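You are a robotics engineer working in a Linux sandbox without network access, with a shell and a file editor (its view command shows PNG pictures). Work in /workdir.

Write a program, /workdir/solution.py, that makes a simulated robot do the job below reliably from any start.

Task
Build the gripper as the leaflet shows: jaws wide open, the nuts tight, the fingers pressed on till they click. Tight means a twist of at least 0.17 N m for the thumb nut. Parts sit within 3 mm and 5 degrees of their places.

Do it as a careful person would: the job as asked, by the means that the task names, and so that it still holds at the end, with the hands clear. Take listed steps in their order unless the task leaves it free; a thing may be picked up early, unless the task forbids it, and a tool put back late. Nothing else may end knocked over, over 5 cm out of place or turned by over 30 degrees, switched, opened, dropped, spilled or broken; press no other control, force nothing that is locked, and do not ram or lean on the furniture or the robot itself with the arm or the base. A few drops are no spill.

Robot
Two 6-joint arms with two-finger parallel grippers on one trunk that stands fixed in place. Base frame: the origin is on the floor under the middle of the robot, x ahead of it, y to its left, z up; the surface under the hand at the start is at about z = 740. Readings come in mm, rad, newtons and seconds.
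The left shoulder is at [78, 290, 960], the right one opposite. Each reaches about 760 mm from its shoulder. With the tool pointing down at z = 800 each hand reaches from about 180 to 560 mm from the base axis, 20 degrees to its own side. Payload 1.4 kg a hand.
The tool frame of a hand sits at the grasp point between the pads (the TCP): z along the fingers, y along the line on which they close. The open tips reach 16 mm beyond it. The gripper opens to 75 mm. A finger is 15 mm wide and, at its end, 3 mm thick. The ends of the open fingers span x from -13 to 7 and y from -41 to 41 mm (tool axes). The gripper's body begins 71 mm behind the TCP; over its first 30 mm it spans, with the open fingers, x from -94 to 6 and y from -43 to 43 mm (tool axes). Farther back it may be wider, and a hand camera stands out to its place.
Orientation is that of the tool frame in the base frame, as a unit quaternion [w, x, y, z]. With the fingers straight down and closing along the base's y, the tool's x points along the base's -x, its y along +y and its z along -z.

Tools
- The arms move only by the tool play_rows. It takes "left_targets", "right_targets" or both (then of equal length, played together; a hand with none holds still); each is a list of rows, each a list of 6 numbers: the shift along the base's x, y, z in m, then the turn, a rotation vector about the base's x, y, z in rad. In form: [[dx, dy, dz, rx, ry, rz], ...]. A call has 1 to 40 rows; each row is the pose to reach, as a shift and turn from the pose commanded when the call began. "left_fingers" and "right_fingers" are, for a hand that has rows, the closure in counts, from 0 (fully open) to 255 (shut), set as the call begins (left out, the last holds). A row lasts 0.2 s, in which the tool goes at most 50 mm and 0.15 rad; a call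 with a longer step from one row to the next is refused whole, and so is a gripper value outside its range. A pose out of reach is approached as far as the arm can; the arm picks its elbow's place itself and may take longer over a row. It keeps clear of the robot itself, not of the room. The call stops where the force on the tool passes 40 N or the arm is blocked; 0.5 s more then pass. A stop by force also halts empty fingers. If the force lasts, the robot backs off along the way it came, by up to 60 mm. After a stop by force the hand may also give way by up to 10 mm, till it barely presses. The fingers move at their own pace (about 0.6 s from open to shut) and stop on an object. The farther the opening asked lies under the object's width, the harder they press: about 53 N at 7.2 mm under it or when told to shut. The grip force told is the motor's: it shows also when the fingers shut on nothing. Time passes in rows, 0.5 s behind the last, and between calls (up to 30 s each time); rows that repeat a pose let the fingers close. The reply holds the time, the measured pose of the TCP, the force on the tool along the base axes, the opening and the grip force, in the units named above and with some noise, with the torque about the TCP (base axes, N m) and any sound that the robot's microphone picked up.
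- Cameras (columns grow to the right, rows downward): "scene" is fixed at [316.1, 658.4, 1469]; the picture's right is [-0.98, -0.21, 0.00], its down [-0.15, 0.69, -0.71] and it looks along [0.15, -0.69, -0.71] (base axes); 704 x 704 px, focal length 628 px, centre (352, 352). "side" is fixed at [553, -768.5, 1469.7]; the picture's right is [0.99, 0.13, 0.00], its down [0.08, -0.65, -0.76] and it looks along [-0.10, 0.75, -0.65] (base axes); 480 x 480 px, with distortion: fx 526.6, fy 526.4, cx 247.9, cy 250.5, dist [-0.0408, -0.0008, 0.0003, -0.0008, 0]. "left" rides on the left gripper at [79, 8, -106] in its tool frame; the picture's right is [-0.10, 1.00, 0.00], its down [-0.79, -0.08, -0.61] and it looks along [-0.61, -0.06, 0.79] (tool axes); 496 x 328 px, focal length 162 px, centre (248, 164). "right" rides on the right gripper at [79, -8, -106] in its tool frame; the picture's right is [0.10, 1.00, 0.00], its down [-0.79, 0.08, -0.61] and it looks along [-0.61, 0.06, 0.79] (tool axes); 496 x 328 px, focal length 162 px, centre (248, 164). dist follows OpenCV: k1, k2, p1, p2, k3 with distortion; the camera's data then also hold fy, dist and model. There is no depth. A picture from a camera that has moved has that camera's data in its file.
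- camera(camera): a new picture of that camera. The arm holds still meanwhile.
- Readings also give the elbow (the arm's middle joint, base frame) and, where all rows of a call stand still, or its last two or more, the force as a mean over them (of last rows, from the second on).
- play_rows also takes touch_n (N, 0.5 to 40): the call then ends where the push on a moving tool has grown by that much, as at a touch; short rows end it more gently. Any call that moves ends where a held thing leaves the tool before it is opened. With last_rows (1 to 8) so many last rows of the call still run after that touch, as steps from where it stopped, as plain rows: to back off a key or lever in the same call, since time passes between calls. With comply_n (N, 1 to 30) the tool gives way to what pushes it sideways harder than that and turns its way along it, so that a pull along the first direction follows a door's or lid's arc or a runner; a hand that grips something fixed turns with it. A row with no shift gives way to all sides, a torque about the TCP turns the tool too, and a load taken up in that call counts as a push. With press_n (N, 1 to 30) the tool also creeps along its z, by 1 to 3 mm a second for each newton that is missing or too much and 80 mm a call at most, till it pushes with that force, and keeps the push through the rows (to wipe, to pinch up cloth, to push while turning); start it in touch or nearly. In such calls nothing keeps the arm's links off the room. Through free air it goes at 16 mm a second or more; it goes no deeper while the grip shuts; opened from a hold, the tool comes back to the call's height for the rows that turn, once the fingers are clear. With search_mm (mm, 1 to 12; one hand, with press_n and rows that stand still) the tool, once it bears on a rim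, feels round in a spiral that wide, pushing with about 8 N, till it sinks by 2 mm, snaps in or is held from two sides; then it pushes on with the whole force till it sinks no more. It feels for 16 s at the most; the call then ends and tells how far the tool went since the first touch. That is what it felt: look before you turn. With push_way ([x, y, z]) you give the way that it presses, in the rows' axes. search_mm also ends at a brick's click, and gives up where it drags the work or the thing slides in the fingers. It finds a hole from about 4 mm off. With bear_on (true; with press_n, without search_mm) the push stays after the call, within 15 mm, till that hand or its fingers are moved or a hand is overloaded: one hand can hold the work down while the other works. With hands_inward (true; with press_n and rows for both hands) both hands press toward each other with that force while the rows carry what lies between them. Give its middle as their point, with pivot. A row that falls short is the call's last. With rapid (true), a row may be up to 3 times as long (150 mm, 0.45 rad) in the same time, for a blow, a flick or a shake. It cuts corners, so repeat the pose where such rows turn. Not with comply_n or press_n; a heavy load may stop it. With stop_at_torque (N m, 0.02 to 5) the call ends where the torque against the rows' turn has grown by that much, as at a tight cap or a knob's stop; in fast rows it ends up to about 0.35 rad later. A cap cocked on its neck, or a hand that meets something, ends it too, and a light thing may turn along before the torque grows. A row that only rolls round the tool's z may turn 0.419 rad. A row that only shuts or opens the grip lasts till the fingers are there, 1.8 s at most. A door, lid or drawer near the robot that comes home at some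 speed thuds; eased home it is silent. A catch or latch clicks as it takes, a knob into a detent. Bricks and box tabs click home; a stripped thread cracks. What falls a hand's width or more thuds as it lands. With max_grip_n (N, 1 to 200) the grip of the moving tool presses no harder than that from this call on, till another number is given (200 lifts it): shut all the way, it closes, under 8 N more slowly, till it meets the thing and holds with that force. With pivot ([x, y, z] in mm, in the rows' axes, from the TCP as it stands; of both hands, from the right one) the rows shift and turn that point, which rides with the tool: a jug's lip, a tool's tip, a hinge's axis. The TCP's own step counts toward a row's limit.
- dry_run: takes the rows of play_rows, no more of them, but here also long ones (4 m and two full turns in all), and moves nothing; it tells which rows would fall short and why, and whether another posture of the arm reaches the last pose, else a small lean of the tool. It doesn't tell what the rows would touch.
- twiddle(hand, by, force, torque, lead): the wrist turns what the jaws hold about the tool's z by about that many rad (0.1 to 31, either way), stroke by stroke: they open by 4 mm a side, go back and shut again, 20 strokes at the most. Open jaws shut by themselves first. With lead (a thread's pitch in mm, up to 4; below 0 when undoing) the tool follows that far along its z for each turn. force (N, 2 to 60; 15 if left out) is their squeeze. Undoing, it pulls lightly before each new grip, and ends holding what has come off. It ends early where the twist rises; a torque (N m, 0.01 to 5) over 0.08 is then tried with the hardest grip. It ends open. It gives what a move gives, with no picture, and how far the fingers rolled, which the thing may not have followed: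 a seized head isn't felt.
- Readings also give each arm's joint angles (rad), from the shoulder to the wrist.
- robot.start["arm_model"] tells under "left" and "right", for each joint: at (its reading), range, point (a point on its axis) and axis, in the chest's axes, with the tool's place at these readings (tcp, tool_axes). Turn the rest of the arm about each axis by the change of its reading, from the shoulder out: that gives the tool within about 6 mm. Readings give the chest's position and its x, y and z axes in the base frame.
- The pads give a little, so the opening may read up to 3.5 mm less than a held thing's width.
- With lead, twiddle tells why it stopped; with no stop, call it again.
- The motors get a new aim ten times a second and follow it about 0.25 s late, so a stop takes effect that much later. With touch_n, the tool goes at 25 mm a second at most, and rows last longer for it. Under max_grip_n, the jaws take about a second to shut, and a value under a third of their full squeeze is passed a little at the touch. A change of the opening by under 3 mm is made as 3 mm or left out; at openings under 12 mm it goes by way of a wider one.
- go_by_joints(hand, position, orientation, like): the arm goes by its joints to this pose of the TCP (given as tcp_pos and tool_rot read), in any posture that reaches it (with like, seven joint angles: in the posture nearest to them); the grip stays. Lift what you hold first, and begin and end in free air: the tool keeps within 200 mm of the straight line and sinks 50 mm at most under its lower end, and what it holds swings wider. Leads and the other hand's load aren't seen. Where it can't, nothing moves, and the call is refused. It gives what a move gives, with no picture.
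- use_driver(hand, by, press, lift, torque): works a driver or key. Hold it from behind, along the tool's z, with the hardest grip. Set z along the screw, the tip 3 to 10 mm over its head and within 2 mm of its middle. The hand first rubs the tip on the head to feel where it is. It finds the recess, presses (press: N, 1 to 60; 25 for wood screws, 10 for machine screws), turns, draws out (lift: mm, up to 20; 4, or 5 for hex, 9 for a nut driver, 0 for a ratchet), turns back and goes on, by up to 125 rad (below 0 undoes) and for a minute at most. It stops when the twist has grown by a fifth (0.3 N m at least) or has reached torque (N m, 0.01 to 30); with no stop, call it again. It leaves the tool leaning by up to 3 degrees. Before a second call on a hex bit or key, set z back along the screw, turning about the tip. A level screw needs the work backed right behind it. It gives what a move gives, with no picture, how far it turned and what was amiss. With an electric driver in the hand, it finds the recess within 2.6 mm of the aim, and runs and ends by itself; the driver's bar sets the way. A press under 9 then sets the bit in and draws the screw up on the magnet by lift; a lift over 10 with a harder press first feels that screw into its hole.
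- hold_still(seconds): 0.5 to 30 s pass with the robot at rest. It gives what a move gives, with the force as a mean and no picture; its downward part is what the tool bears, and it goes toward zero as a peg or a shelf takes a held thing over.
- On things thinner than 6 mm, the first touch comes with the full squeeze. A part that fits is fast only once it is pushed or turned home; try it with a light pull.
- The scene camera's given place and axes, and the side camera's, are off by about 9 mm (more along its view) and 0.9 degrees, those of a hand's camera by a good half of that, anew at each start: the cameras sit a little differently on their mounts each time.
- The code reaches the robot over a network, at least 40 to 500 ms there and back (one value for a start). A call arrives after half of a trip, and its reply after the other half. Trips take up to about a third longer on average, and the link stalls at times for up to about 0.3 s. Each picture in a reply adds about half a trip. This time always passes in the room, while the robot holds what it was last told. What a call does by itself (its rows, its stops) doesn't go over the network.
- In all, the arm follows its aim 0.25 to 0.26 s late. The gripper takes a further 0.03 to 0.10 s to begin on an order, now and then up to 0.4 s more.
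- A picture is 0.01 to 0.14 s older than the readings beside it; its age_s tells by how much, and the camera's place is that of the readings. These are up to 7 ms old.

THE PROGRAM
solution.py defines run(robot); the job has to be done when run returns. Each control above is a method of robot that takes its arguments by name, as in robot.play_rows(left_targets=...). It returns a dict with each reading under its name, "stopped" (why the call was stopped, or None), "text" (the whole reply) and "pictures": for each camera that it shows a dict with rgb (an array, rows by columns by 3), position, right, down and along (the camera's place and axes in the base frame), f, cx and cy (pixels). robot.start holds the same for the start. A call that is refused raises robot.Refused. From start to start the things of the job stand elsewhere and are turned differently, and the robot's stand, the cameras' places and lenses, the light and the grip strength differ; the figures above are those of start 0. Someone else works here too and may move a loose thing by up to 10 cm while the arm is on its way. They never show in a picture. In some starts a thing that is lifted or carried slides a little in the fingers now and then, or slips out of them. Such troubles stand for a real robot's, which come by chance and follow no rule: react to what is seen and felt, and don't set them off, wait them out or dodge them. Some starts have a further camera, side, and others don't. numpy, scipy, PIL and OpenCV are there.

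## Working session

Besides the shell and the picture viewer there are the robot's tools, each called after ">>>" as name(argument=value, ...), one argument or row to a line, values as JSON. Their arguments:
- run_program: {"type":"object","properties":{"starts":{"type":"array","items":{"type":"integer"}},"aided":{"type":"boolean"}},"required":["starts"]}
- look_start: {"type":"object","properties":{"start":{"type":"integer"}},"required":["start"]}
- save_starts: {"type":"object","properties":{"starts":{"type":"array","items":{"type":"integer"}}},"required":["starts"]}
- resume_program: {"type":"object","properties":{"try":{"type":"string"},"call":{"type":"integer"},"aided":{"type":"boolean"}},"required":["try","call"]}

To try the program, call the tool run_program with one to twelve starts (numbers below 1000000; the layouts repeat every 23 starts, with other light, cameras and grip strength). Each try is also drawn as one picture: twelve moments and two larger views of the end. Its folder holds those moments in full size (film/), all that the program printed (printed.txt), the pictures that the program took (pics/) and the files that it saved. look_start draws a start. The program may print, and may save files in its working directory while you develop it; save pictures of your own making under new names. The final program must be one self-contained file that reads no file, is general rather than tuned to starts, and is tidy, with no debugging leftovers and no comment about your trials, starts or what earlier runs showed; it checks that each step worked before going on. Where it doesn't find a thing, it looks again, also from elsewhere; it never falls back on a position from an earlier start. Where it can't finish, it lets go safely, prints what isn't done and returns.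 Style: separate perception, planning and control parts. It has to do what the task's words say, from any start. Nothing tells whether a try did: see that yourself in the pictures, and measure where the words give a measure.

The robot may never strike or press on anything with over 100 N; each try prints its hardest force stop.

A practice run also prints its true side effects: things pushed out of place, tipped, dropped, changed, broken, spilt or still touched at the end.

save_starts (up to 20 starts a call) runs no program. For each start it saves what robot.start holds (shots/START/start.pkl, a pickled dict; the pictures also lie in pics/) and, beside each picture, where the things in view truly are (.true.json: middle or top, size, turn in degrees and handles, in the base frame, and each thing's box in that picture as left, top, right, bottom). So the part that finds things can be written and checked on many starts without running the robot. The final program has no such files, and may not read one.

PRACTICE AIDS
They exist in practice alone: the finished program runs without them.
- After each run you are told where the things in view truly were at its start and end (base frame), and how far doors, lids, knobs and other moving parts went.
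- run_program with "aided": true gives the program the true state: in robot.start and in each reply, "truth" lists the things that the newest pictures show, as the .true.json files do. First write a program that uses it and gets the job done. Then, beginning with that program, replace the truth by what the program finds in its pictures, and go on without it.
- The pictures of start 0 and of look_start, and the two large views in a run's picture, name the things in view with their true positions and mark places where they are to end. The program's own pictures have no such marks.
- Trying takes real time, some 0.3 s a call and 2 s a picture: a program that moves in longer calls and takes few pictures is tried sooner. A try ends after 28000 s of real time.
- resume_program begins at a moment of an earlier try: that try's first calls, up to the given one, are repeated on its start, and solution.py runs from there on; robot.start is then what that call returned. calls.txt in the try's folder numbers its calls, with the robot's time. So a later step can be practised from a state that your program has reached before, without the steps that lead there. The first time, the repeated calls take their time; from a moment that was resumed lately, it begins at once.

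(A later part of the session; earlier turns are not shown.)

```bash
cd /workdir && wc -l src/*.py && cat src/60_arm.py
```

```text
    96 src/10_geometry.py
   169 src/20_shape.py
   133 src/30_parts.py
    66 src/35_kinematics.py
   239 src/40_vision.py
   177 src/45_detect.py
   263 src/50_world.py
   286 src/55_plan.py
   165 src/60_arm.py
   263 src/70_skills.py
   267 src/75_fitting.py
   234 src/80_job.py
  2358 total
# ======================================================================================
# Control, part 1: one arm with soft, sticky joints, its hand and its camera.
# ======================================================================================

FRICTION = np.array([6, 25, 13, 13, 11, 12]) / 1000
SAG = np.array([0, 4, 3.5, 0, 0, 0]) / 1000
BACKLASH = np.array([2.5, 0, 0, 0, 2.5, 0]) / 1000
STIFFNESS = np.array([80, 80, 80, 12, 10, 10]) * 1000.0
RUN_UP = np.array([-18, 0, 0, 0, 36, -24]) / 1000
RUN_UP_HEIGHT = 24.0
WIDEST = 75.0


class Arm:
    """Poses that go in and out are true ones: `errors` holds the offsets of the joints and of the tool."""

    def __init__(self, robot, name):
        self.robot, self.name, self.side = robot, name, SIDES[name]
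        self.errors, self.direction, self.pushing = np.zeros(12), np.zeros(6), 0
        self.lead = {1: FRICTION - SAG, -1: -FRICTION - SAG}
        self.shunned = []  # tool poses at which a step has failed
        self.clicks = 0
        self.read(robot.start)
        self.mount = inverse(self.tool()) @ camera_pose(robot.start["pictures"][name])
        self.command, self.in_step, self.partner = self.tool(), False, None

    def read(self, reply):
        angles, side = reply[self.name + "_joint angles"], self.side
        rounded = np.array([-side * angles[0], angles[1], angles[3], angles[4], side * (angles[5] - math.pi / 2), -side * angles[6]])
        miss = reply[self.name + "_tcp_pos"] - forward(side, rounded)[:3, 3]
        self.joints = rounded + np.linalg.lstsq(jacobian(side, rounded)[:3], miss, rcond=0.05)[0]
        self.opening = reply[self.name + "_grip_width"]
        self.force = np.array(reply.get(self.name + "_mean force", reply[self.name + "_ft_force"]))
        self.torque = np.array(reply[self.name + "_ft_torque"])
        self.stopped = reply.get("stopped")
        self.clicks += any(sound in str(reply.get("heard", "")) for sound in ("snap", "click"))
        self.fell_short = "out of reach" in reply.get("text", "")

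    def tool(self, errors=None):
        errors = self.errors if errors is None else errors
        return forward(self.side, self.joints + errors[:6] - BACKLASH * self.direction) @ twist(errors[6:])

    def solve(self, tools):
        return backward(self.side, tools @ inverse(twist(self.errors[6:]))) - self.errors[:6]

    def place_of(self, joints):
        return forward(self.side, joints + self.errors[:6]) @ twist(self.errors[6:])

    def picture(self):
        tool = self.tool()
        picture = Picture(self.robot.camera(camera=self.name)["pictures"][self.name], tool @ self.mount, self)
        picture.hand = hand_bodies(self.side, self.opening, tool)
        return picture

    def deflection(self, joints, force, torque=(0, 0, 0)):
        """How far the joints' commands must lead for the tool to exert a force in N and a torque in N m."""
        return jacobian(self.side, joints).T @ np.r_[force, 1000 * np.asarray(torque)] / STIFFNESS

    def guess_command(self):
        """After a call that moved the command by itself: infer it from the motors' load."""
        self.command, self.in_step = forward(self.side, self.joints - self.deflection(self.joints, self.force, self.torque)), False

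    def get_in_step(self):
        """In free air: give an absolute command, so that the command is known exactly again."""
        if not self.in_step:
            here = forward(self.side, self.joints - SAG)
            x, y, z, w = Rotation.from_matrix(here[:3, :3]).as_quat().tolist()
            try:
                self.read(self.robot.go_by_joints(hand=self.name, position=here[:3, 3].tolist(), orientation=[w, x, y, z]))
                self.command, self.in_step = here, True
            except self.robot.Refused:
                self.guess_command()

    def play(self, poses, opening=None, **options):
        """Send commanded poses as rows. Tells whether all of them were played."""
        rows, last, pace = [], self.command, 3 if options.get("rapid") else 1
        for goal in poses:
            step = displacement(last, goal)
            count = 1 + int(max(norm(step[:3]) / 48, norm(step[3:]) / 0.145) / pace)
            rows, last = rows + [blend(last, goal, (i + 1) / count) for i in range(count)], goal
        if opening is not None:
            options[self.name + "_fingers"] = int(np.clip(round(255 * (1 - opening / WIDEST)), 0, 255))
        for first in range(0, len(rows), 40):
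            chunk = rows[first:first + 40]
            options[self.name + "_targets"] = [(displacement(self.command, row) / (1000, 1000, 1000, 1, 1, 1)).tolist() for row in chunk]
            self.read(self.robot.play_rows(**options))
            self.command = chunk[-1]
            if self.stopped:
                self.command = forward(self.side, self.joints)
                self.in_step = self.partner.in_step = False
                return False
            if self.fell_short:
                self.guess_command()
                return False
        return True

    def follow(self, path, opening=None, pushes=None, **options):
        """Move the joints through a path, one row each; the commands lead by the friction and by the `pushes` in N."""
        last, lead, poses = self.resting(), -SAG, []
        for joints, push in zip(path, pushes or [0] * len(path)):
            moving = np.abs(joints - last) > 5e-4
            self.direction = np.where(moving, np.sign(joints - last), self.direction)
            lead = np.where(moving, np.where(self.direction > 0, self.lead[1], self.lead[-1]), lead)
            poses.append(forward(self.side, joints + BACKLASH * self.direction + lead + (self.deflection(joints, -push * UP) if push else 0)))
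            last = joints
        done = self.play(poses, opening, **options)
        self.pushing = pushes[-1] if pushes and done else 0
        return done

    def line(self, target, start=None, step=35.0):
        """The joint path of a straight move."""
        start = self.tool() if start is None else start
        way = displacement(start, target)
        count = 1 + int(max(norm(way[:3]) / step, norm(way[3:]) / 0.11))
        return self.reachable([blend(start, target, (i + 1) / count) for i in range(count)])

    def reachable(self, tools):
        path = self.solve(np.array(tools))
        return [joints for joints, room in zip(path, leeway(path + self.errors[:6])) if room > -0.1]

    def descent(self, target, clear, beyond=0.0):
        """A joint path down onto a pose. All joints have a run-up, and from the height `clear` on it is straight."""
        heights = np.r_[np.linspace(clear + RUN_UP_HEIGHT, clear, 5), np.linspace(clear, -beyond, 2 + int((clear + beyond) / 6))[1:]]
        path = self.solve(np.array([raised(target, height) for height in heights]))
        path += RUN_UP * ramp(heights, clear, clear + RUN_UP_HEIGHT)[:, None]
        return list(path[~np.isnan(path).any(1)])

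    def land(self, target, clear=0.0, beyond=0.0, lead_in=None, opening=None):
        """Come down on a pose in one steady move, which lets the joints slide rather than stick and slip."""
        path = self.descent(target, clear, beyond)
        if lead_in is None:
            lift = max(0, target[2, 3] + clear - self.tool()[2, 3])
            above = raised(self.tool(), lift)
            lead_in = self.line(above, step=12) * int(lift > 2) + self.line(self.place_of(path[0]), above)
        return self.follow(lead_in + path + path[-1:], opening)

    def learn_friction(self, target):
        """After a landing in free air: take part of each joint's miss into its lead."""
        miss = np.clip(self.resting() - self.solve(target), -0.008, 0.008)
        for sign in (1, -1):
            self.lead[sign] = self.lead[sign] - 0.25 * np.nan_to_num(miss) * (self.direction == sign)

    def overtravel(self):
        """How far to aim beyond a contact to be sure of a light push in spite of the shoulder's friction."""
        return 0.02 * norm(apply(self.tool(), -TOOL_OFFSET) - shoulder(self.side))

    def resting(self):
        return self.joints - BACKLASH * self.direction

    def push(self, force, joints=None, opening=None, **options):
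        """Change the downward push to `force` in steps of 4 N, with the joints aimed at one place."""
        pushes = list(np.linspace(self.pushing, force, 2 + int(abs(force - self.pushing) / 4))[1:]) + [force] * 2
        return self.follow([self.resting() if joints is None else joints] * len(pushes), opening, pushes, **options)

    def relax(self):
        """Bring the command back to where the arm rests; a sudden change would make the hand jump."""
        if self.pushing > 9:
            self.push(4)
        self.pushing = 0
        return self.play([blend(self.command, forward(self.side, self.joints - SAG), share) for share in (0.25, 0.5, 0.75, 1)])

    def set_jaws(self, opening, **options):
        return self.play([self.command] * 3, opening, **options)
```

```bash
cd /workdir && cat src/70_skills.py
```

```text
# ======================================================================================
# Control, part 2: looking, picking, putting down and dragging.
# ======================================================================================

CALIBRATION_VIEWS = [(230, 0, 0, 0), (200, 0, 60, 0), (200, 0, -60, 0), (170, 30, 0, 20), (170, 30, 0, -20), (170, 0, 0, 0)]
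SEARCH_PLACES = [(x, y) for x in (330, 480, 640) for y in (0, 220, -220, 440, -440)]
PAD_GIVE = 1.4


class Trouble(Exception):
    """A step did not work out; the table has to be looked at anew."""


class Replan(Exception):
    """A close look showed that the plan for a step does not fit."""


class Load:
    """A part in a hand, with its pose in the tool frame."""

    def __init__(self, arm, part, frame):
        self.arm, self.part, self.pose, self.width = arm, part, frame, arm.opening
        self.has_slid = False

    def body(self):
        return self.part.shape, self.arm.tool() @ self.pose

    def points(self):
        return apply(self.pose, self.part.shape.edges[::4, :3])

    def grip(self):
        return Grip(inverse(self.pose), self.width + PAD_GIVE, 0)

    def tool_for(self, frame):
        return frame @ inverse(self.pose)

    def slipped_out(self):
        return self.arm.opening < self.width - 3


class Handler:
    """Both arms, what they know of the table, and the part that one of them holds."""

    def __init__(self, robot):
        self.robot = robot
        self.arms = [Arm(robot, name) for name in SIDES]
        self.arms[0].partner, self.arms[1].partner = self.arms[::-1]
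        self.world = World(self.arms)
        self.load, self.scene_correction, self.palm_misses = None, np.eye(4), 0

    def terrain(self, without=None):
        return Terrain(self.world.bodies(self.load.part if self.load else without))

    def check(self, done, arm):
        if self.load and self.load.slipped_out():
            raise Trouble(f"the {self.load.part.kind} slipped out")
        if not done:
            raise Trouble(arm.stopped or "a pose was out of reach")

    def path_to(self, arm, goal):
        if arm.partner.tool()[0, 3] > 230:
            self.park(arm.partner)
        arm.get_in_step()
        return transit(arm, self.terrain(), goal, *([self.load.points()] if self.load else []))

    def travel(self, arm, tool, opening=None):
        path = self.path_to(arm, arm.solve(tool))
        self.check(arm.follow(path + path[-1:], opening), arm)

    def hover(self, arm, tool, opening=None):
        """Go to a pose in free air and land on it precisely."""
        path = arm.descent(tool, 0)
        if not path:
            raise Replan
        self.check(arm.land(tool, lead_in=self.path_to(arm, path[0]), opening=opening), arm)
        log("hover", displacement(tool, arm.tool()) * (1, 1, 1, 57, 57, 57))
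        if norm(displacement(tool, arm.tool())[:3]) > 10:
            raise Trouble("the hand did not get where it was sent")
        arm.learn_friction(tool)

    def rise(self, arm):
        self.check(arm.follow(arm.line(raised(arm.tool(), HOVER), step=20)), arm)

    def park(self, arm):
        for _ in range(3):
            if arm.tool()[0, 3] > 200:
                arm.get_in_step()
                arm.follow(transit(arm, self.terrain(), arm.solve(tool_at(arm.side, (170, 525 * arm.side, 950)))), WIDEST)

    def view(self, arm, point, *wishes):
        """A picture of a point by the arm's camera, or None if it has no viewpoint for that."""
        tool = viewpoint(arm, self.terrain(), point, *wishes)
        if tool is None:
            return None
        self.travel(arm, tool, WIDEST)
        return arm.picture()

    def scene(self):
        for arm in self.arms:
            self.park(arm)
        data = self.robot.camera(camera="scene")["pictures"]["scene"]
        return Picture(data, self.scene_correction @ camera_pose(data))

    def calibrate(self, arm, views):
        """Look at the palm from several sides. Tells how many of the pictures showed it."""
        seen = 0
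        for distance, *angles in views:
            picture = self.view(arm, self.world.palm[:3, 3] + DECK * UP, distance, *np.array(angles) * DEG)
            seen += picture is not None and self.world.see_palm(arm, picture) is not None
            keep("calib", picture, arm, self.world.bodies())
        log("errors", arm.name, seen, arm.errors * np.r_[[1000] * 6, 1, 1, 1, 57, 57, 57], self.world.calibration.state[:3])
        return seen

    def views_of(self, point, distance):
        """Pictures of a point from three sides."""
        arm = min(self.arms, key=lambda arm: norm(point - shoulder(arm.side)))
        return filter(None, (self.view(arm, point, distance, 0, roll) for roll in (0, 1.4, -1.4)))

    def sweep(self, near=None):
        """Pictures of the whole table by the hands' cameras, beginning near a place."""
        for place in sorted(SEARCH_PLACES, key=lambda place: -place[1] if near is None else norm(near[:2] - place)):
            picture = self.view(self.arms[int(place[1] < 0)], np.r_[place, TABLE_Z], 240)
            if picture is not None:
                yield picture

    def see_closely(self, arm, part):
        """The part's pose as the hand's camera shows it, and the camera's place. The neighbours are seen too."""
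        picture, expected = arm.picture(), part.pose
        if part.kind == "palm" or part in self.world.fitted:
            palm = self.see_palm(arm, picture)
            frame = palm if part.kind == "palm" else palm @ self.world.see_fitted(picture, palm, part).pose
            return frame, picture.camera[:3, 3]
        if part.perched and gap(part.pose, self.world.palm) < 130:
            self.world.see_palm(arm, picture, [(part.shape, part.pose)])
        fit = self.world.see_loose(picture)[part]
        keep("part", picture, arm, self.world.bodies())
        if fit is None:
            self.world.forget(part)
            if self.world.known(part.kind) < COUNTS[part.kind]:
                self.world.missing[part.kind] = expected[:3, 3]
            raise Replan
        log("part", part.kind, fit.agreement, fit.samples, fit.detail, displacement(expected, fit.pose) * (1, 1, 1, 57, 57, 57))
        return fit.pose, picture.camera[:3, 3]

    def see_palm(self, arm, picture):
        palm = self.world.see_palm(arm, picture, [self.load.body()] if self.load else [])
        self.palm_misses = 0 if palm is not None else self.palm_misses + 1
        if palm is None:
            keep("nopalm", picture, arm, self.world.bodies())
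            raise Trouble("the palm is not seen")
        return palm

    def see_load(self, picture):
        """Refine the pose of the part in the jaws; if it seems to have slid, search more widely."""
        load, tool = self.load, self.load.arm.tool()
        pads, offset = tool @ pose(PAD_CENTRE), inverse(pose(PAD_CENTRE)) @ load.pose
        body, small = [(load.part.shape, offset)], load.part.kind in ("wheel", "pinion", "nut", "pad")
        fit = fit_pose(picture, body, pads, spread((1.2, 0.25, 0.4 if small else 1.5), (0.3, 1.0, 0.3)), reaches=(3, 2, 2))
        log("load", fit.agreement, fit.samples, fit.detail, untwist(inverse(pads) @ fit.pose) * (1, 1, 1, 57, 57, 57))
        if not fit.good(0.75):
            doubt = spread((4, 0.25, 5), (0.3, 2 if small and not load.part.perched else 7, 0.3))
            slid = fit_pose(picture, body, pads, doubt, search=12, reaches=(5, 3, 2), tries=3)
            change = untwist(inverse(pads) @ slid.pose)
            log("slid?", slid.agreement, slid.samples, change * (1, 1, 1, 57, 57, 57))
            if slid.good(max(0.78, fit.agreement + 0.15)):
                fit, load.has_slid = slid, norm(change[:3]) > 4 or norm(change[3:]) > 4 * DEG
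        if fit.good(0.7):
            load.pose = inverse(tool) @ fit.pose @ offset

    def surround(self, arm, part, grip, frame, eye):
        """Bring the open jaws around a part. Gives its pose: where the tips meet the table, that tells its depth better than the picture."""
        lowest = apply(frame @ grip.tool, JAW_POINTS)[:, 2].min() - frame[2, 3] + (part.pose[2, 3] - TABLE_Z if part in self.world.loose else np.inf)
        touches, drift = lowest < 2.5, np.zeros(3)
        for _ in range(4):
            target = frame @ grip.tool
            self.check(arm.land(shifted(target, -drift), clear=14, beyond=arm.overtravel() * touches, opening=grip.width + 14), arm)
            miss = displacement(target, arm.tool())[:3]
            drift += 0.6 * np.clip(miss, -3, 3) * (1, 1, not touches)
            if touches and abs(miss[2] + lowest) < 7:
                sight = apply(frame, part.shape.middle) - eye
                frame = shifted(frame, sight * (miss[2] + lowest) / sight[2])
            off = target[:3, :3].T @ displacement(frame @ grip.tool, arm.tool())[:3]
            log("landed", miss, off, arm.force)
            if abs(off[1]) < 3 and norm(off[::2]) < 2.2:
                break
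        if norm(off) > 7:
            raise Trouble(f"the jaws did not get around the {part.kind}")
        return frame

    def take(self, part, move):
        """Shut the jaws on a part."""
        arm, grip = move.arm, move.grip
        loose = part in self.world.loose
        if loose:
            part.pose = move.start
        arm.shunned.append(move.start @ grip.tool)
        self.hover(arm, raised(move.start @ grip.tool, HOVER), WIDEST)
        frame, eye = self.see_closely(arm, part)
        if part.kind == "palm" and frame[:3, 0] @ move.start[:3, 0] < 0:
            frame = frame @ HALF_TURN
        if gap(frame, move.start) > 25 or loose and np.isinf(grip_costs(arm, self.terrain(part), [part.pose], [grip], 12, TABLE_TILT, 1 + 2 * part.perched)):
            arm.shunned.pop()
            raise Replan
        frame = self.surround(arm, part, grip, frame, eye)
        offset = untwist(inverse(frame @ grip.tool) @ arm.tool()) * (1, 0, 1, 0, 1, 0)
        arm.set_jaws(0, max_grip_n=200)
        log("closed", arm.opening, grip.width)
        if abs(arm.opening + PAD_GIVE - grip.width) > 3 + 3 * part.perched:
            raise Trouble(f"the jaws did not shut on the {part.kind} as they should")
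        arm.shunned.pop()
        self.load = Load(arm, part, inverse(grip.tool @ twist(offset)))
        if loose:
            self.world.loose.remove(part)

    def let_go(self):
        load, self.load = self.load, None
        load.arm.relax()
        load.arm.set_jaws(load.width + 9)
        self.rise(load.arm)

    def put_down(self, goal):
        load, arm, part = self.load, self.load.arm, self.load.part
        self.hover(arm, raised(load.tool_for(goal), 35))
        picture = arm.picture()
        if part.kind != "palm":
            self.see_load(picture)
            self.world.see_loose(picture, [load.body()])
        keep("load", picture, arm, self.world.bodies() + [load.body()])
        if self.terrain().clearance(goal[None], part.shape.edges[:, :3], 6)[0] < -2:
            raise Trouble("the spot is not free")
        target = load.tool_for(goal)
        if load.has_slid and not np.isfinite(grip_costs(arm, self.terrain(), [goal], [load.grip()], 6, TABLE_TILT, 2.5)):
            load.has_slid = False
            raise Trouble(f"the {part.kind} has slid in the jaws")
        self.check(arm.land(target, beyond=0.7 * arm.overtravel()), arm)
        log("put", displacement(goal, load.body()[1]) * (1, 1, 1, 57, 57, 57), arm.force)
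        part.lay(pose(load.body()[1][:3, 3], goal[:3, :3]))
        if part.kind == "palm":
            self.world.calibration.move_palm(part.pose)
        else:
            self.world.loose.append(part)
        self.let_go()

    def drag(self, part, plan):
        """Draw a part that no grip reaches towards the robot, with the shut jaws lightly pressed down behind or on it."""
        arm, expected = plan.arm, part.pose
        self.hover(arm, raised(plan.tool, 45), 36)
        frame, _ = self.see_closely(arm, part)
        plan = plan_drag([arm], self.terrain(part), part)
        if plan is None or gap(frame, expected) > 25:
            raise Replan
        self.hover(arm, raised(plan.tool, 25), 0)
        self.check(arm.land(plan.tool, clear=10, beyond=0.7 * arm.overtravel()), arm)
        log("hook", displacement(plan.tool, arm.tool()) * (1, 1, 1, 57, 57, 57), arm.force)
        path = arm.line(shifted(plan.tool, plan.shift), plan.tool, step=4)
        self.check(arm.follow(path, pushes=[3] * len(path)), arm)
        log("dragged", displacement(shifted(plan.tool, plan.shift), arm.tool()) * (1, 1, 1, 57, 57, 57), arm.force)
        part.pose = shifted(part.pose, 0.85 * plan.shift)
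        self.check(arm.follow(arm.line(raised(shifted(arm.tool(), -0.1 * plan.shift), 20), step=10)), arm)
        self.hover(arm, raised(arm.tool(), 30), WIDEST)
        self.see_closely(arm, part)
```

```bash
cd /workdir && cat src/75_fitting.py
```

```text
# ======================================================================================
# Control, part 3: fitting parts to the palm.
# ======================================================================================

# Heights over its seat at which a part rests if it is not in line, below which it has entered, and at which it is clear of everything.
ENTRY = {"wheel": (11.8, 8.3, 31), "pinion": (13.5, 10, 20), "rack": (12, 8.5, 30), "keeper": (15.6, 12, 25),
         "nut": (9.0, 7.3, 16), "finger": (14.9, 11.4, 20), "pad": (22.2, 20.6, 28)}
DITHER = [(0, 0, 0), (1.1, 0, 0), (-1.1, 0, 0), (0, 1.1, 0), (0, -1.1, 0), (1.9, 0, 0), (-1.9, 0, 0), (0, 1.9, 0), (0, -1.9, 0)]
PECKS = 10
HARDEST_PUSH, HAND_GIVE = 31.0, 0.2  # N, and mm per N by which the hand is higher than it reads
STROKE, THREAD_PITCH, THREAD_LENGTH, NUT_GAPE = 1.8, 1.0, 5.5, 31.0
NUT_TWIST, WRIST_FRICTION = 0.27, 0.065  # N m; the task asks for 0.17


class Fitter(Handler):
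    def aim(self, place):
        """Look at the held part and its place. Gives the palm's pose and the place as it suits the parts around it."""
        world, load = self.world, self.load
        picture = load.arm.picture()
        palm = self.see_palm(load.arm, picture)
        self.see_load(picture)
        keep("both", picture, load.arm, world.bodies() + [load.body()], seen=palm)
        kind = load.part.kind
        if kind == "rack":
            mate = ([part for part in world.fitted if part.kind == "rack"] or [part for part in world.fitted if part.kind == "pinion"])[0]
            found = world.see_fitted(picture, palm, mate, [load.body()]).pose
            x = travel_of(found) if mate.kind == "rack" else 6.3 + wrap(2.7 - 15 * wrap(heading(found[:, 0]), 30 * DEG), TOOTH_PITCH)
            log("rack x", x)
            place = pose((min(x, RACK_STOP - 0.7) * np.sign(place[1, 3]), *place[1:3, 3]), place[:3, :3])
        elif kind in BEARERS:
            bearer, offset = BEARERS[kind]
            host = min((part for part in world.fitted if part.kind == bearer), key=lambda part: gap(part.pose @ offset, place))
            fit = world.see_fitted(picture, palm, host, [load.body()])
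            if fit.good(0.3):
                place, host.pose = fit.pose @ inverse(host.pose) @ place, fit.pose
        return palm, place

    def height_over(self, seat):
        return (inverse(seat) @ self.load.body()[1])[2, 3]

    def pecks(self, place):
        """Come down on the place again and again, aiming anew after each miss. Yields the place and its seat when the held part may have entered."""
        load, arm = self.load, self.load.arm
        rim, entered, clear = ENTRY[load.part.kind]
        self.hover(arm, raised(load.tool_for(self.world.palm @ place), clear + 14))
        palm, place = self.aim(place)
        if load.has_slid:
            raise Trouble(f"the {load.part.kind} has slid in the jaws")
        radial = rot_z(heading(arm.tool()[:3, 3] - shoulder(arm.side)))
        dithers = itertools.cycle(np.array(DITHER) @ radial.T)
        drift, dither = -0.7 * radial[:, 0], next(dithers)
        for _ in range(PECKS):
            target = load.tool_for(raised(shifted(palm @ place, dither), rim))
            self.check(arm.land(shifted(target, -drift), clear - rim, beyond=arm.overtravel()), arm)
            drift += 0.5 * np.clip(displacement(target, arm.tool())[:3], -3, 3) * (1, 1, 0)
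            log("peck", displacement(place, inverse(palm) @ load.body()[1]) * (1, 1, 1, 57, 57, 57), arm.force, drift @ radial)
            if self.height_over(palm @ place) > rim - 6:
                palm, place = self.aim(place)
                log("seen", displacement(place, inverse(palm) @ load.body()[1]) * (1, 1, 1, 57, 57, 57))
            seat = palm @ place
            height = self.height_over(seat)
            if entered <= height < rim + 3:
                # On the rim its height is known, and that tells the depth which the picture leaves in doubt.
                sight = seat[:3, 3] + UP * rim - apply(arm.tool(), arm.mount[:3, 3])
                palm = shifted(palm, 0.6 * sight * (height - rim) / sight[2])
            centred = gap(shifted(palm @ place, dither), load.body()[1]) < 0.9
            if height < entered or centred and load.part.kind == "pad":
                yield place, seat
            if centred:
                dither = next(dithers)

    def lower(self, seat, push):
        """Bring the held part straight down to its seat with a push of so many N. Tells how far above it ends."""
        arm = self.load.arm
        path = arm.line(raised(arm.tool(), -np.clip(self.height_over(seat), 0, 12)), step=5)
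        pushes = list(np.linspace(arm.pushing or 4, push, len(path) + 1)) + [push]
        self.check(arm.follow(path + path[-1:] * 2, pushes=pushes), arm)
        log("lowered", push, displacement(seat, self.load.body()[1]) * (1, 1, 1, 57, 57, 57), arm.force)
        return self.height_over(seat)

    def settle(self, place, seat):
        """With the held part at the mouth of its place: get it so far on that it stays. Tells whether that worked."""
        load, arm, kind = self.load, self.load.arm, self.load.part.kind
        if kind == "nut":
            self.check(self.turn(arm, load.body()[1][:3, 3], arm.tool(), STROKE - arm.joints[5], 6), arm)
            seat = self.aim(place)[0] @ place
            log("first turn", displacement(seat, load.body()[1]) * (1, 1, 1, 57, 57, 57), arm.force, arm.torque)
            return gap(seat, load.body()[1]) < 3 and self.height_over(seat) < ENTRY[kind][0] - 0.7
        deep = ENTRY[kind][0] - 7 if kind in BEARERS else 2.5
        return any(self.lower(seat, push) < deep for push in (6, 11))

    def insert(self, place):
        """Fit the held part at a place in the palm's frame."""
        load, arm, part = self.load, self.load.arm, self.load.part
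        if part.kind == "nut":
            copies = np.array([place @ turn for turn in SYMMETRIES["nut"]])
            place = copies[np.nanargmin(np.abs(arm.solve(load.tool_for(self.world.palm @ copies))[:, 5] + STROKE - 0.3))]
        arm.clicks = 0
        for place, seat in self.pecks(place):
            if self.settle(place, seat):
                break
        else:
            arm.shunned.append(arm.tool())
            part.efforts += 1
            if part.kind in ("nut", "pad") and part.efforts % (1 if part.kind in self.world.strayed else 2) == 0:
                load.pose = load.pose @ flipped(part.kind)
            raise Trouble(f"the {part.kind} did not enter")
        part.pose, part.efforts = raised(place, THREAD_LENGTH * (part.kind == "nut")), 0
        self.world.fitted.append(part)
        if part.kind in BEARERS:
            self.press_home(seat)
        if part.kind == "rack" and not self.world.open_places("rack"):
            self.push_out(part)
        self.let_go()
        self.verify(arm, part)

    def press_home(self, seat):
        """Push the held finger down until it clicks, or the held pad until it sinks no more."""
        arm, part, heights = self.load.arm, self.load.part, [np.inf] * 2
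        part.efforts += 1
        joints = arm.solve(raised(arm.tool(), -max(self.height_over(seat), 0)))
        for push in range(12, 50, 4):
            if arm.clicks or heights[-1] < 1 and heights[-3] - heights[-1] < 1 and part.kind == "pad" and arm.force[2] > 18:
                break
            if arm.force[2] > HARDEST_PUSH or gap(seat, self.load.body()[1]) > 9 or not arm.push(push, joints):
                break
            heights.append(self.height_over(seat) + HAND_GIVE * arm.force[2])
            log("press", push, displacement(seat, self.load.body()[1]) * (1, 1, 1, 57, 57, 57), arm.force, heights[-1], arm.clicks)
        part.fast = arm.clicks > 0 or min(heights) < 2.5 and (part.kind == "pad" or part.efforts > 2)

    def take_fitted(self, part, steepest):
        """Shut the jaws on a part that is on the palm."""
        now = self.world.palm @ part.pose
        move = best_move(self.arms, self.terrain(part), Part(part.kind, now), Goals([now], steepest))
        if move is None:
            raise Trouble(f"the {part.kind} on the palm cannot be gripped")
        self.take(part, Move(move.cost, move.arm, Grip(inverse(now) @ move.start @ move.grip.tool, move.grip.width, 0), now))
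        return move.arm

    def press_again(self, part):
        arm = self.take_fitted(part, FITTING_TILT[part.kind])
        bearer, offset = BEARERS[part.kind]
        part.pose = min((host.pose @ offset for host in self.world.fitted if host.kind == bearer), key=lambda place: gap(place, part.pose))
        arm.clicks = 0
        self.lower(self.world.palm @ part.pose, 6)
        self.press_home(self.world.palm @ part.pose)
        self.let_go()
        self.verify(arm, part)

    def push_out(self, rack):
        """With the jaws on a rack or on what it bears: slide it to its stop."""
        arm, palm = self.load.arm, self.world.palm
        way = palm[:3, 0] * np.sign(rack.pose[1, 3]) * (RACK_STOP + 1.5 - travel_of(rack.pose))
        arm.relax()
        path = arm.line(shifted(arm.tool(), way), step=1.5)
        self.check(arm.follow(path + path[-1:]), arm)
        for each in self.world.fitted:
            if each.kind == "rack":
                self.world.slide_rack(each, RACK_STOP - 0.3)

    def widen(self):
        """Open the built gripper's jaws by sliding a rack, or the finger on it, to its stop."""
        fitted = self.world.fitted
        rack = min((part for part in fitted if part.kind == "rack"), key=lambda rack: travel_of(rack.pose))
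        handle = next((part for part in fitted if part.kind == "finger" and part.pose[0, 3] * rack.pose[1, 3] > 0), rack)
        arm = self.take_fitted(handle, FITTING_TILT["wheel"])
        self.push_out(rack)
        self.let_go()
        self.verify(arm, handle)

    def inspect(self, arm, picture, part):
        """The fit of a part on the palm. The picture also tells how far out the racks are."""
        world = self.world
        palm = self.see_palm(arm, picture)
        for rack in (each for each in world.fitted if each.kind == "rack"):
            fit = world.see_fitted(picture, palm, rack)
            if fit.good(0.35, 30):
                world.slide_rack(rack, travel_of(fit.pose))
        keep("verify", picture, arm, world.bodies(), seen=palm)
        return world.see_fitted(picture, palm, part, slack=3)

    def verify(self, arm, part):
        """With the hand above a part that was fitted: see that it sits at its place, if need be from another side too."""
        def amiss(fit):
            return fit.share > 0.3 and (fit.likeness < 0.3 or not fit.good(0.45 if part.kind == "nut" else 0.6, 0))

        arm.set_jaws(WIDEST)
        fit = self.inspect(arm, arm.picture(), part)
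        if amiss(fit):
            picture = self.view(arm, apply(self.world.palm @ part.pose, part.shape.middle), 170, 0, -math.copysign(1.2, arm.joints[5]))
            fit = self.inspect(arm, picture, part) if picture else fit
        if amiss(fit) and (fit.likeness < 0.3 or part.kind not in ("nut", *BEARERS)):
            self.world.lose(part, (self.world.palm @ part.pose)[:3, 3])
            raise Trouble(f"the {part.kind} is not at its place")
        if part.kind == "pad" and part.efforts < 4 and fit.pose[2, 3] - part.pose[2, 3] > 2.2:
            part.pose, part.fast = fit.pose, False

    def turn(self, arm, centre, start, angle, push, **options):
        """Turn the tool from `start` clockwise about the vertical through `centre`."""
        shares = np.linspace(0, 1, 2 + int(abs(angle) / (0.25 if options.get("rapid") else 0.135)))[1:]
        path = arm.reachable([pose(centre, rot_z(-angle * share)) @ pose(-centre) @ start for share in shares])
        return arm.follow(path + path[-1:], pushes=[push] * (len(path) + 1), **options)

    def over_nut(self, arm, nut, roll):
        """The tool pose at which the tips of the jaws hold a nut by the upper part of its rim."""
        return tool_at(arm.side, (self.world.palm @ nut.pose)[:3, 3] + UP * (JAW_TIP[2] + 7), 0, roll) @ pose((1, 0, 0))

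    def leave_nut(self, arm):
        if arm.pushing > 9:
            arm.push(4)
        arm.follow([arm.resting()] * 2, NUT_GAPE, max_grip_n=200)
        arm.get_in_step()

    def regrip(self, arm, nut, roll, squeeze, push):
        """Open the jaws around a nut, roll back, shut them and press down. Gives the tool's pose."""
        start, centre = self.over_nut(arm, nut, roll), (self.world.palm @ nut.pose)[:3, 3]
        angle = wrap(heading(self.over_nut(arm, nut, 0)[:, 0]) - heading(arm.tool()[:, 0])) - roll
        if arm.opening < NUT_GAPE - 4:
            self.leave_nut(arm)
        if abs(angle) > 0.1:
            self.check(self.turn(arm, centre, self.over_nut(arm, nut, roll + angle), -angle, 0, rapid=True), arm)
        log("back", displacement(start, arm.tool()) * (1, 1, 1, 57, 57, 57))
        self.check(arm.follow([arm.solve(start)] * 8, 0, [0] * 4 + [push / 2] + [push] * 3, max_grip_n=squeeze), arm)
        if abs(arm.opening + PAD_GIVE - 2 * nut.shape.high[0]) > 3:
            raise Trouble("the jaws did not shut on the nut")
        return start

    def tighten(self, arm, nut, push):
        """Turn a nut on in small steps. Tells whether it then resisted with the twist that is wanted."""
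        start, centre, twists = self.regrip(arm, nut, -1.0, 200, push), (self.world.palm @ nut.pose)[:3, 3], [0.0] * 8
        for angle in np.arange(0.08, 2.0, 0.08):
            self.check(self.turn(arm, centre, pose(centre, rot_z(0.08 - angle)) @ pose(-centre) @ start, 0.08, push), arm)
            twists.append(arm.torque[2] - WRIST_FRICTION)
            now, before = np.mean(twists[-2:]), np.mean(twists[-8:-4])
            # A twist that is high but rises no more means that the palm turns along.
            if now > NUT_TWIST or before > 0.12 and np.mean(twists[-4:]) < before + 0.01:
                break
        log("twists", np.array(twists[8:]), displacement(start, arm.tool())[:3], arm.force)
        return now > NUT_TWIST

    def screw(self, nut):
        """Run a nut down its stud, a few strokes between two looks, and tighten it when it meets the keeper."""
        world, seat = self.world, PLACES["nut"][0][2, 3]
        arm = min(self.arms, key=lambda arm: norm((world.palm @ nut.pose)[:2, 3] - shoulder(arm.side)[:2]))
        self.hover(arm, raised(self.over_nut(arm, nut, -STROKE), 25), WIDEST)
        fit = self.inspect(arm, arm.picture(), nut)
        if fit.share > 0.3 and fit.likeness < 0.3 or nut.efforts > 17 and fit.good(0.6) and fit.pose[2, 3] > seat + 2.5:
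            world.lose(nut, (world.palm @ nut.pose)[:3, 3])
            raise Trouble("the nut is not on its thread")
        self.check(arm.land(self.over_nut(arm, nut, -STROKE), clear=12, opening=NUT_GAPE), arm)
        for _ in range(6):
            nut.efforts += 1
            start = self.regrip(arm, nut, -STROKE, 25, 7)
            free = self.turn(arm, (world.palm @ nut.pose)[:3, 3], start, 2 * STROKE, 7, stop_at_torque=0.15)
            log("stroke", nut.pose[2, 3], displacement(start, arm.tool())[:3], arm.force, arm.torque, arm.opening)
            nut.pose[2, 3] = max(seat, nut.pose[2, 3] - THREAD_PITCH * STROKE / math.pi)
            if not free:
                nut.trials += 1
                nut.fast = self.tighten(arm, nut, min(9 + 3 * nut.trials, 21))
                break
        self.leave_nut(arm)
        self.rise(arm)
        if nut.fast:
            nut.pose[2, 3] = seat
            self.verify(arm, nut)
```

```bash
cd /workdir && cat src/80_job.py
```

```text
# ======================================================================================
# The job: find the kit, bring the palm within reach, and follow the leaflet.
# ======================================================================================

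WIDE_OPEN = RACK_STOP - 1.8
PATIENCE = {"palm": 20, "wheel": 40, "pinion": 20, "rack": 30, "keeper": 30, "nut": 60, "finger": 36, "pad": 30, "jaws": 8}


class Builder(Fitter):
    def __init__(self, robot):
        super().__init__(robot)
        self.palm_known = self.palm_placed = False
        self.patience, self.vain_searches, self.in_hand_last = dict(PATIENCE), 0, None

    def get_ready(self):
        for arm in self.arms:
            self.park(arm)
            arm.mount = fit_mount(arm)

    def pictures(self, near=None, palm_too=False):
        """Ever more pictures of the table: of a likely place, by the scene camera, of the palm, and of all the rest."""
        if near is not None:
            yield from self.views_of(np.r_[near[:2], TABLE_Z + 10], 200)
        yield self.scene()
        if palm_too:
            yield from self.views_of(self.world.palm[:3, 3] + DECK * UP, 170)
        yield from self.sweep(near)

    def locate_palm(self):
        """Search for the palm, and calibrate both arms and the scene camera on it."""
        world = self.world
        for picture in self.pictures():
            fit = find_palm(picture, world.assembly())
            log("find palm", fit.agreement, fit.samples, fit.pose[:3, 3])
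            keep("findpalm", picture, None, [(PALM, fit.pose)])
            if fit.good(0.5, 60):
                world.calibration.move_palm(fit.pose)
                if self.calibrate_all():
                    return
        raise Trouble("the palm is not found")

    def calibrate_all(self):
        world = self.world
        arms = sorted(self.arms, key=lambda arm: norm(world.palm[:3, 3] - shoulder(arm.side)))
        self.palm_known = any([self.calibrate(arm, CALIBRATION_VIEWS) > 2 for arm in arms])
        if self.palm_known:
            picture = self.scene()
            fit = find_palm(picture, world.assembly(), near=world.palm)
            log("scene palm", fit.agreement, fit.samples, displacement(fit.pose, world.palm) * (1, 1, 1, 57, 57, 57))
            if fit.good(0.5, 60) and gap(fit.pose, world.palm) < 60:
                self.scene_correction = world.palm @ inverse(fit.pose) @ self.scene_correction
        return self.palm_known

    def look_for(self, kinds, near=None, perched_too=True):
        """Look over the table until all the parts of these kinds are known."""
        world = self.world
        for picture in self.pictures(near, perched_too):
            if picture.arm and picture.usable(picture.project(world.palm[:3, 3]), 60) and norm((picture.camera - world.palm)[:3, 3]) < 260:
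                world.see_palm(picture.arm, picture)
            world.see_loose(picture)
            for kind in kinds:
                if perched_too and picture.arm and world.known(kind) < COUNTS[kind]:
                    world.see_perched(picture, kind)
            keep("look", picture, picture.arm, world.bodies())
            if all(world.known(kind) >= COUNTS[kind] for kind in kinds):
                break
        else:
            self.vain_searches += 1
        log("inventory", {kind: sum(part.kind == kind for part in world.loose) for kind in COUNTS}, self.vain_searches)

    def carry(self, part, move):
        log("==", part.kind, move.arm.name, move.cost, "tilt", [round(math.degrees(math.acos(-0.99999 * (at @ move.grip.tool)[2, 2]))) for at in (move.start, move.goal)], move.grip.width, move.start[:3, 3], move.goal[:3, 3])
        self.in_hand_last = part
        self.take(part, move)
        self.rise(move.arm)

    def plan_aside(self, part, reserved=()):
        places = resting_places(Terrain(self.world.bodies(part) + list(reserved)), part.kind, {0, part.rest()[0]})
        return best_move(self.arms, self.terrain(part), part, Goals(places.reshape(-1, 4, 4))) if len(places) else None

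    def move_aside(self, part, reserved=()):
        """Bring a part to a free spot."""
        move = self.plan_aside(part, reserved)
        if move is None:
            return self.free(part)
        self.carry(part, move)
        self.put_down(move.goal)

    def free(self, part):
        """For a part that no grip suits: drag it, or else take away a neighbour."""
        plan = plan_drag(self.arms, self.terrain(part), part)
        if plan:
            log("== drag", part.kind, plan.arm.name, part.middle(), plan.shift)
            self.in_hand_last = part
            return self.drag(part, plan)
        for other in sorted(self.world.loose, key=lambda other: norm(other.middle() - part.middle()))[1:4]:
            move = self.plan_aside(other, [(PALM, pose(part.middle() * (1, 1, 0) + UP * TABLE_Z))])
            if move:
                self.carry(other, move)
                return self.put_down(move.goal)
        self.world.forget(part)
        raise Trouble(f"the {part.kind} cannot be reached")

    def place_palm(self):
        """One step towards having the palm where a hand can work straight down on all of it."""
        world = self.world
        if not self.palm_known:
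            self.locate_palm()
            self.look_for(COUNTS, perched_too=False)
        palm = Part("palm", world.palm)
        for site, in_the_way in itertools.islice(sites(world), 200):
            if gap(site, palm.pose) < 1 or not world.open_places("pinion"):
                self.palm_placed = True
                return
            terrain = Terrain([body for body in world.bodies(palm) if all(body[1] is not part.pose for part in in_the_way)])
            move = best_move(self.arms, terrain, palm, Goals([site, site @ HALF_TURN]))
            if move and in_the_way:
                return self.move_aside(in_the_way[0], [(PALM, site)])
            if move:
                self.carry(palm, move)
                self.put_down(move.goal)
                self.calibrate_all()
                return
        raise Trouble("the palm cannot be brought within reach")

    def advance(self, kind):
        """Bring one part of a kind to its place, or a move nearer to that."""
        world = self.world
        for part in world.loose:
            if part.perched:
                return self.move_aside(part)
        for part in world.fitted:
            if not part.fast:
                return self.screw(part) if part.kind == "nut" else self.press_again(part)
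        if not any(part.kind == kind for part in world.loose):
            return self.look_for([kind])
        parts = sorted((part for part in world.loose if part.kind == kind),
                       key=lambda part: (part.missed, part is not self.in_hand_last, min(norm(part.middle() - shoulder(side)) for side in (1, -1))))
        palm = world.palm
        for part in parts:
            move, final = plan_move(self.arms, self.terrain(part), part, [palm @ place for place in world.open_places(kind)])
            if move:
                self.carry(part, move)
                return self.insert(inverse(palm) @ move.goal) if final else self.put_down(move.goal)
        self.free(parts[0])

    def set_aside(self):
        """Leave the held part on a free spot of the table, upright if the grip allows."""
        load, kind, terrain = self.load, self.load.part.kind, self.terrain()
        places = resting_places(terrain, kind, range(1 if kind == "keeper" else len(RESTS[kind]))).reshape(-1, 4, 4)
        costs = Goals(places, costs=5 * (1 - places[:, 2, 2])).leaving_costs(load.arm, terrain, kind, [load.grip()])
        if np.isfinite(costs.min()):
            return self.put_down(places[costs.argmin()])
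        # No resting pose suits the way it hangs: it is let go just over the table, and looked for anew.
        spot = min(places[:, :3, 3], key=lambda spot: norm(spot[:2] - (440, 300 * load.arm.side)))
        tool = tool_at(load.arm.side, spot)
        tool = raised(tool, TABLE_Z - apply(tool, np.r_[load.points(), JAW_POINTS])[:, 2].min())
        self.hover(load.arm, raised(tool, 35))
        self.check(load.arm.land(tool, beyond=0.7 * load.arm.overtravel()), load.arm)
        self.let_go()
        self.world.lose(load.part, spot)

    def recover(self):
        """After a trouble: get the hands empty and clear."""
        world, load = self.world, self.load
        if load and (load.slipped_out() or load.part in world.fitted):
            self.load = None
            if load.part not in world.fitted:
                world.lose(load.part, load.body()[1][:3, 3])
        for arm in self.arms:
            if arm.tool()[0, 3] > 200:
                arm.relax()
                if not self.load:
                    arm.set_jaws(arm.opening + 9, max_grip_n=200)
                if arm.tool()[2, 3] < TABLE_Z + 120:
                    self.rise(arm)
        if self.load:
            self.set_aside()
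        if world.missing.pop("palm", None) is not None or self.palm_misses > 1:
            self.palm_known, self.palm_placed, self.palm_misses = False, False, 0

    def to_do(self):
        """The steps of the leaflet that are not done yet, in their order."""
        fitted = self.world.fitted
        steps = ["palm"] * (not self.palm_placed)
        steps += [kind for kind, count in COUNTS.items() if sum(part.kind == kind and part.fast for part in fitted) < count]
        if "rack" not in steps and any(part.kind == "rack" and travel_of(part.pose) < WIDE_OPEN for part in fitted):
            steps.insert(0, "jaws")
        return steps

    def work(self):
        upset = False
        while self.to_do() and self.patience[self.to_do()[0]] and self.vain_searches < 5:
            step = self.to_do()[0]
            checkpoint(self)
            self.patience[step] -= 1
            try:
                if upset:
                    self.recover()
                elif self.world.missing and self.palm_known:
                    kind, place = self.world.missing.popitem()
                    self.look_for([kind], place)
                elif step == "palm":
                    self.place_palm()
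                elif step == "jaws":
                    self.widen()
                else:
                    self.advance(step)
                upset = False
            except Replan:
                log("REPLAN")
                upset = self.load is not None
            except (Trouble, self.robot.Refused, ValueError, IndexError) as trouble:
                log("TROUBLE", traceback.format_exc()[-700:] if isinstance(trouble, (ValueError, IndexError)) else "")
                print(f"Trouble with the {step}: {trouble}")
                upset = True
        self.finish()

    def finish(self):
        for _ in range(3):
            try:
                self.recover()
                break
            except (Trouble, Replan, self.robot.Refused) as trouble:
                print(f"Trouble while letting go: {trouble}")
        for arm in self.arms:
            self.park(arm)
        print("Not done: " + ", ".join(self.to_do()) if self.to_do() else "The gripper is built.")


def run(robot):
    builder = Builder(robot)
    builder.get_ready()
    builder.work()
```

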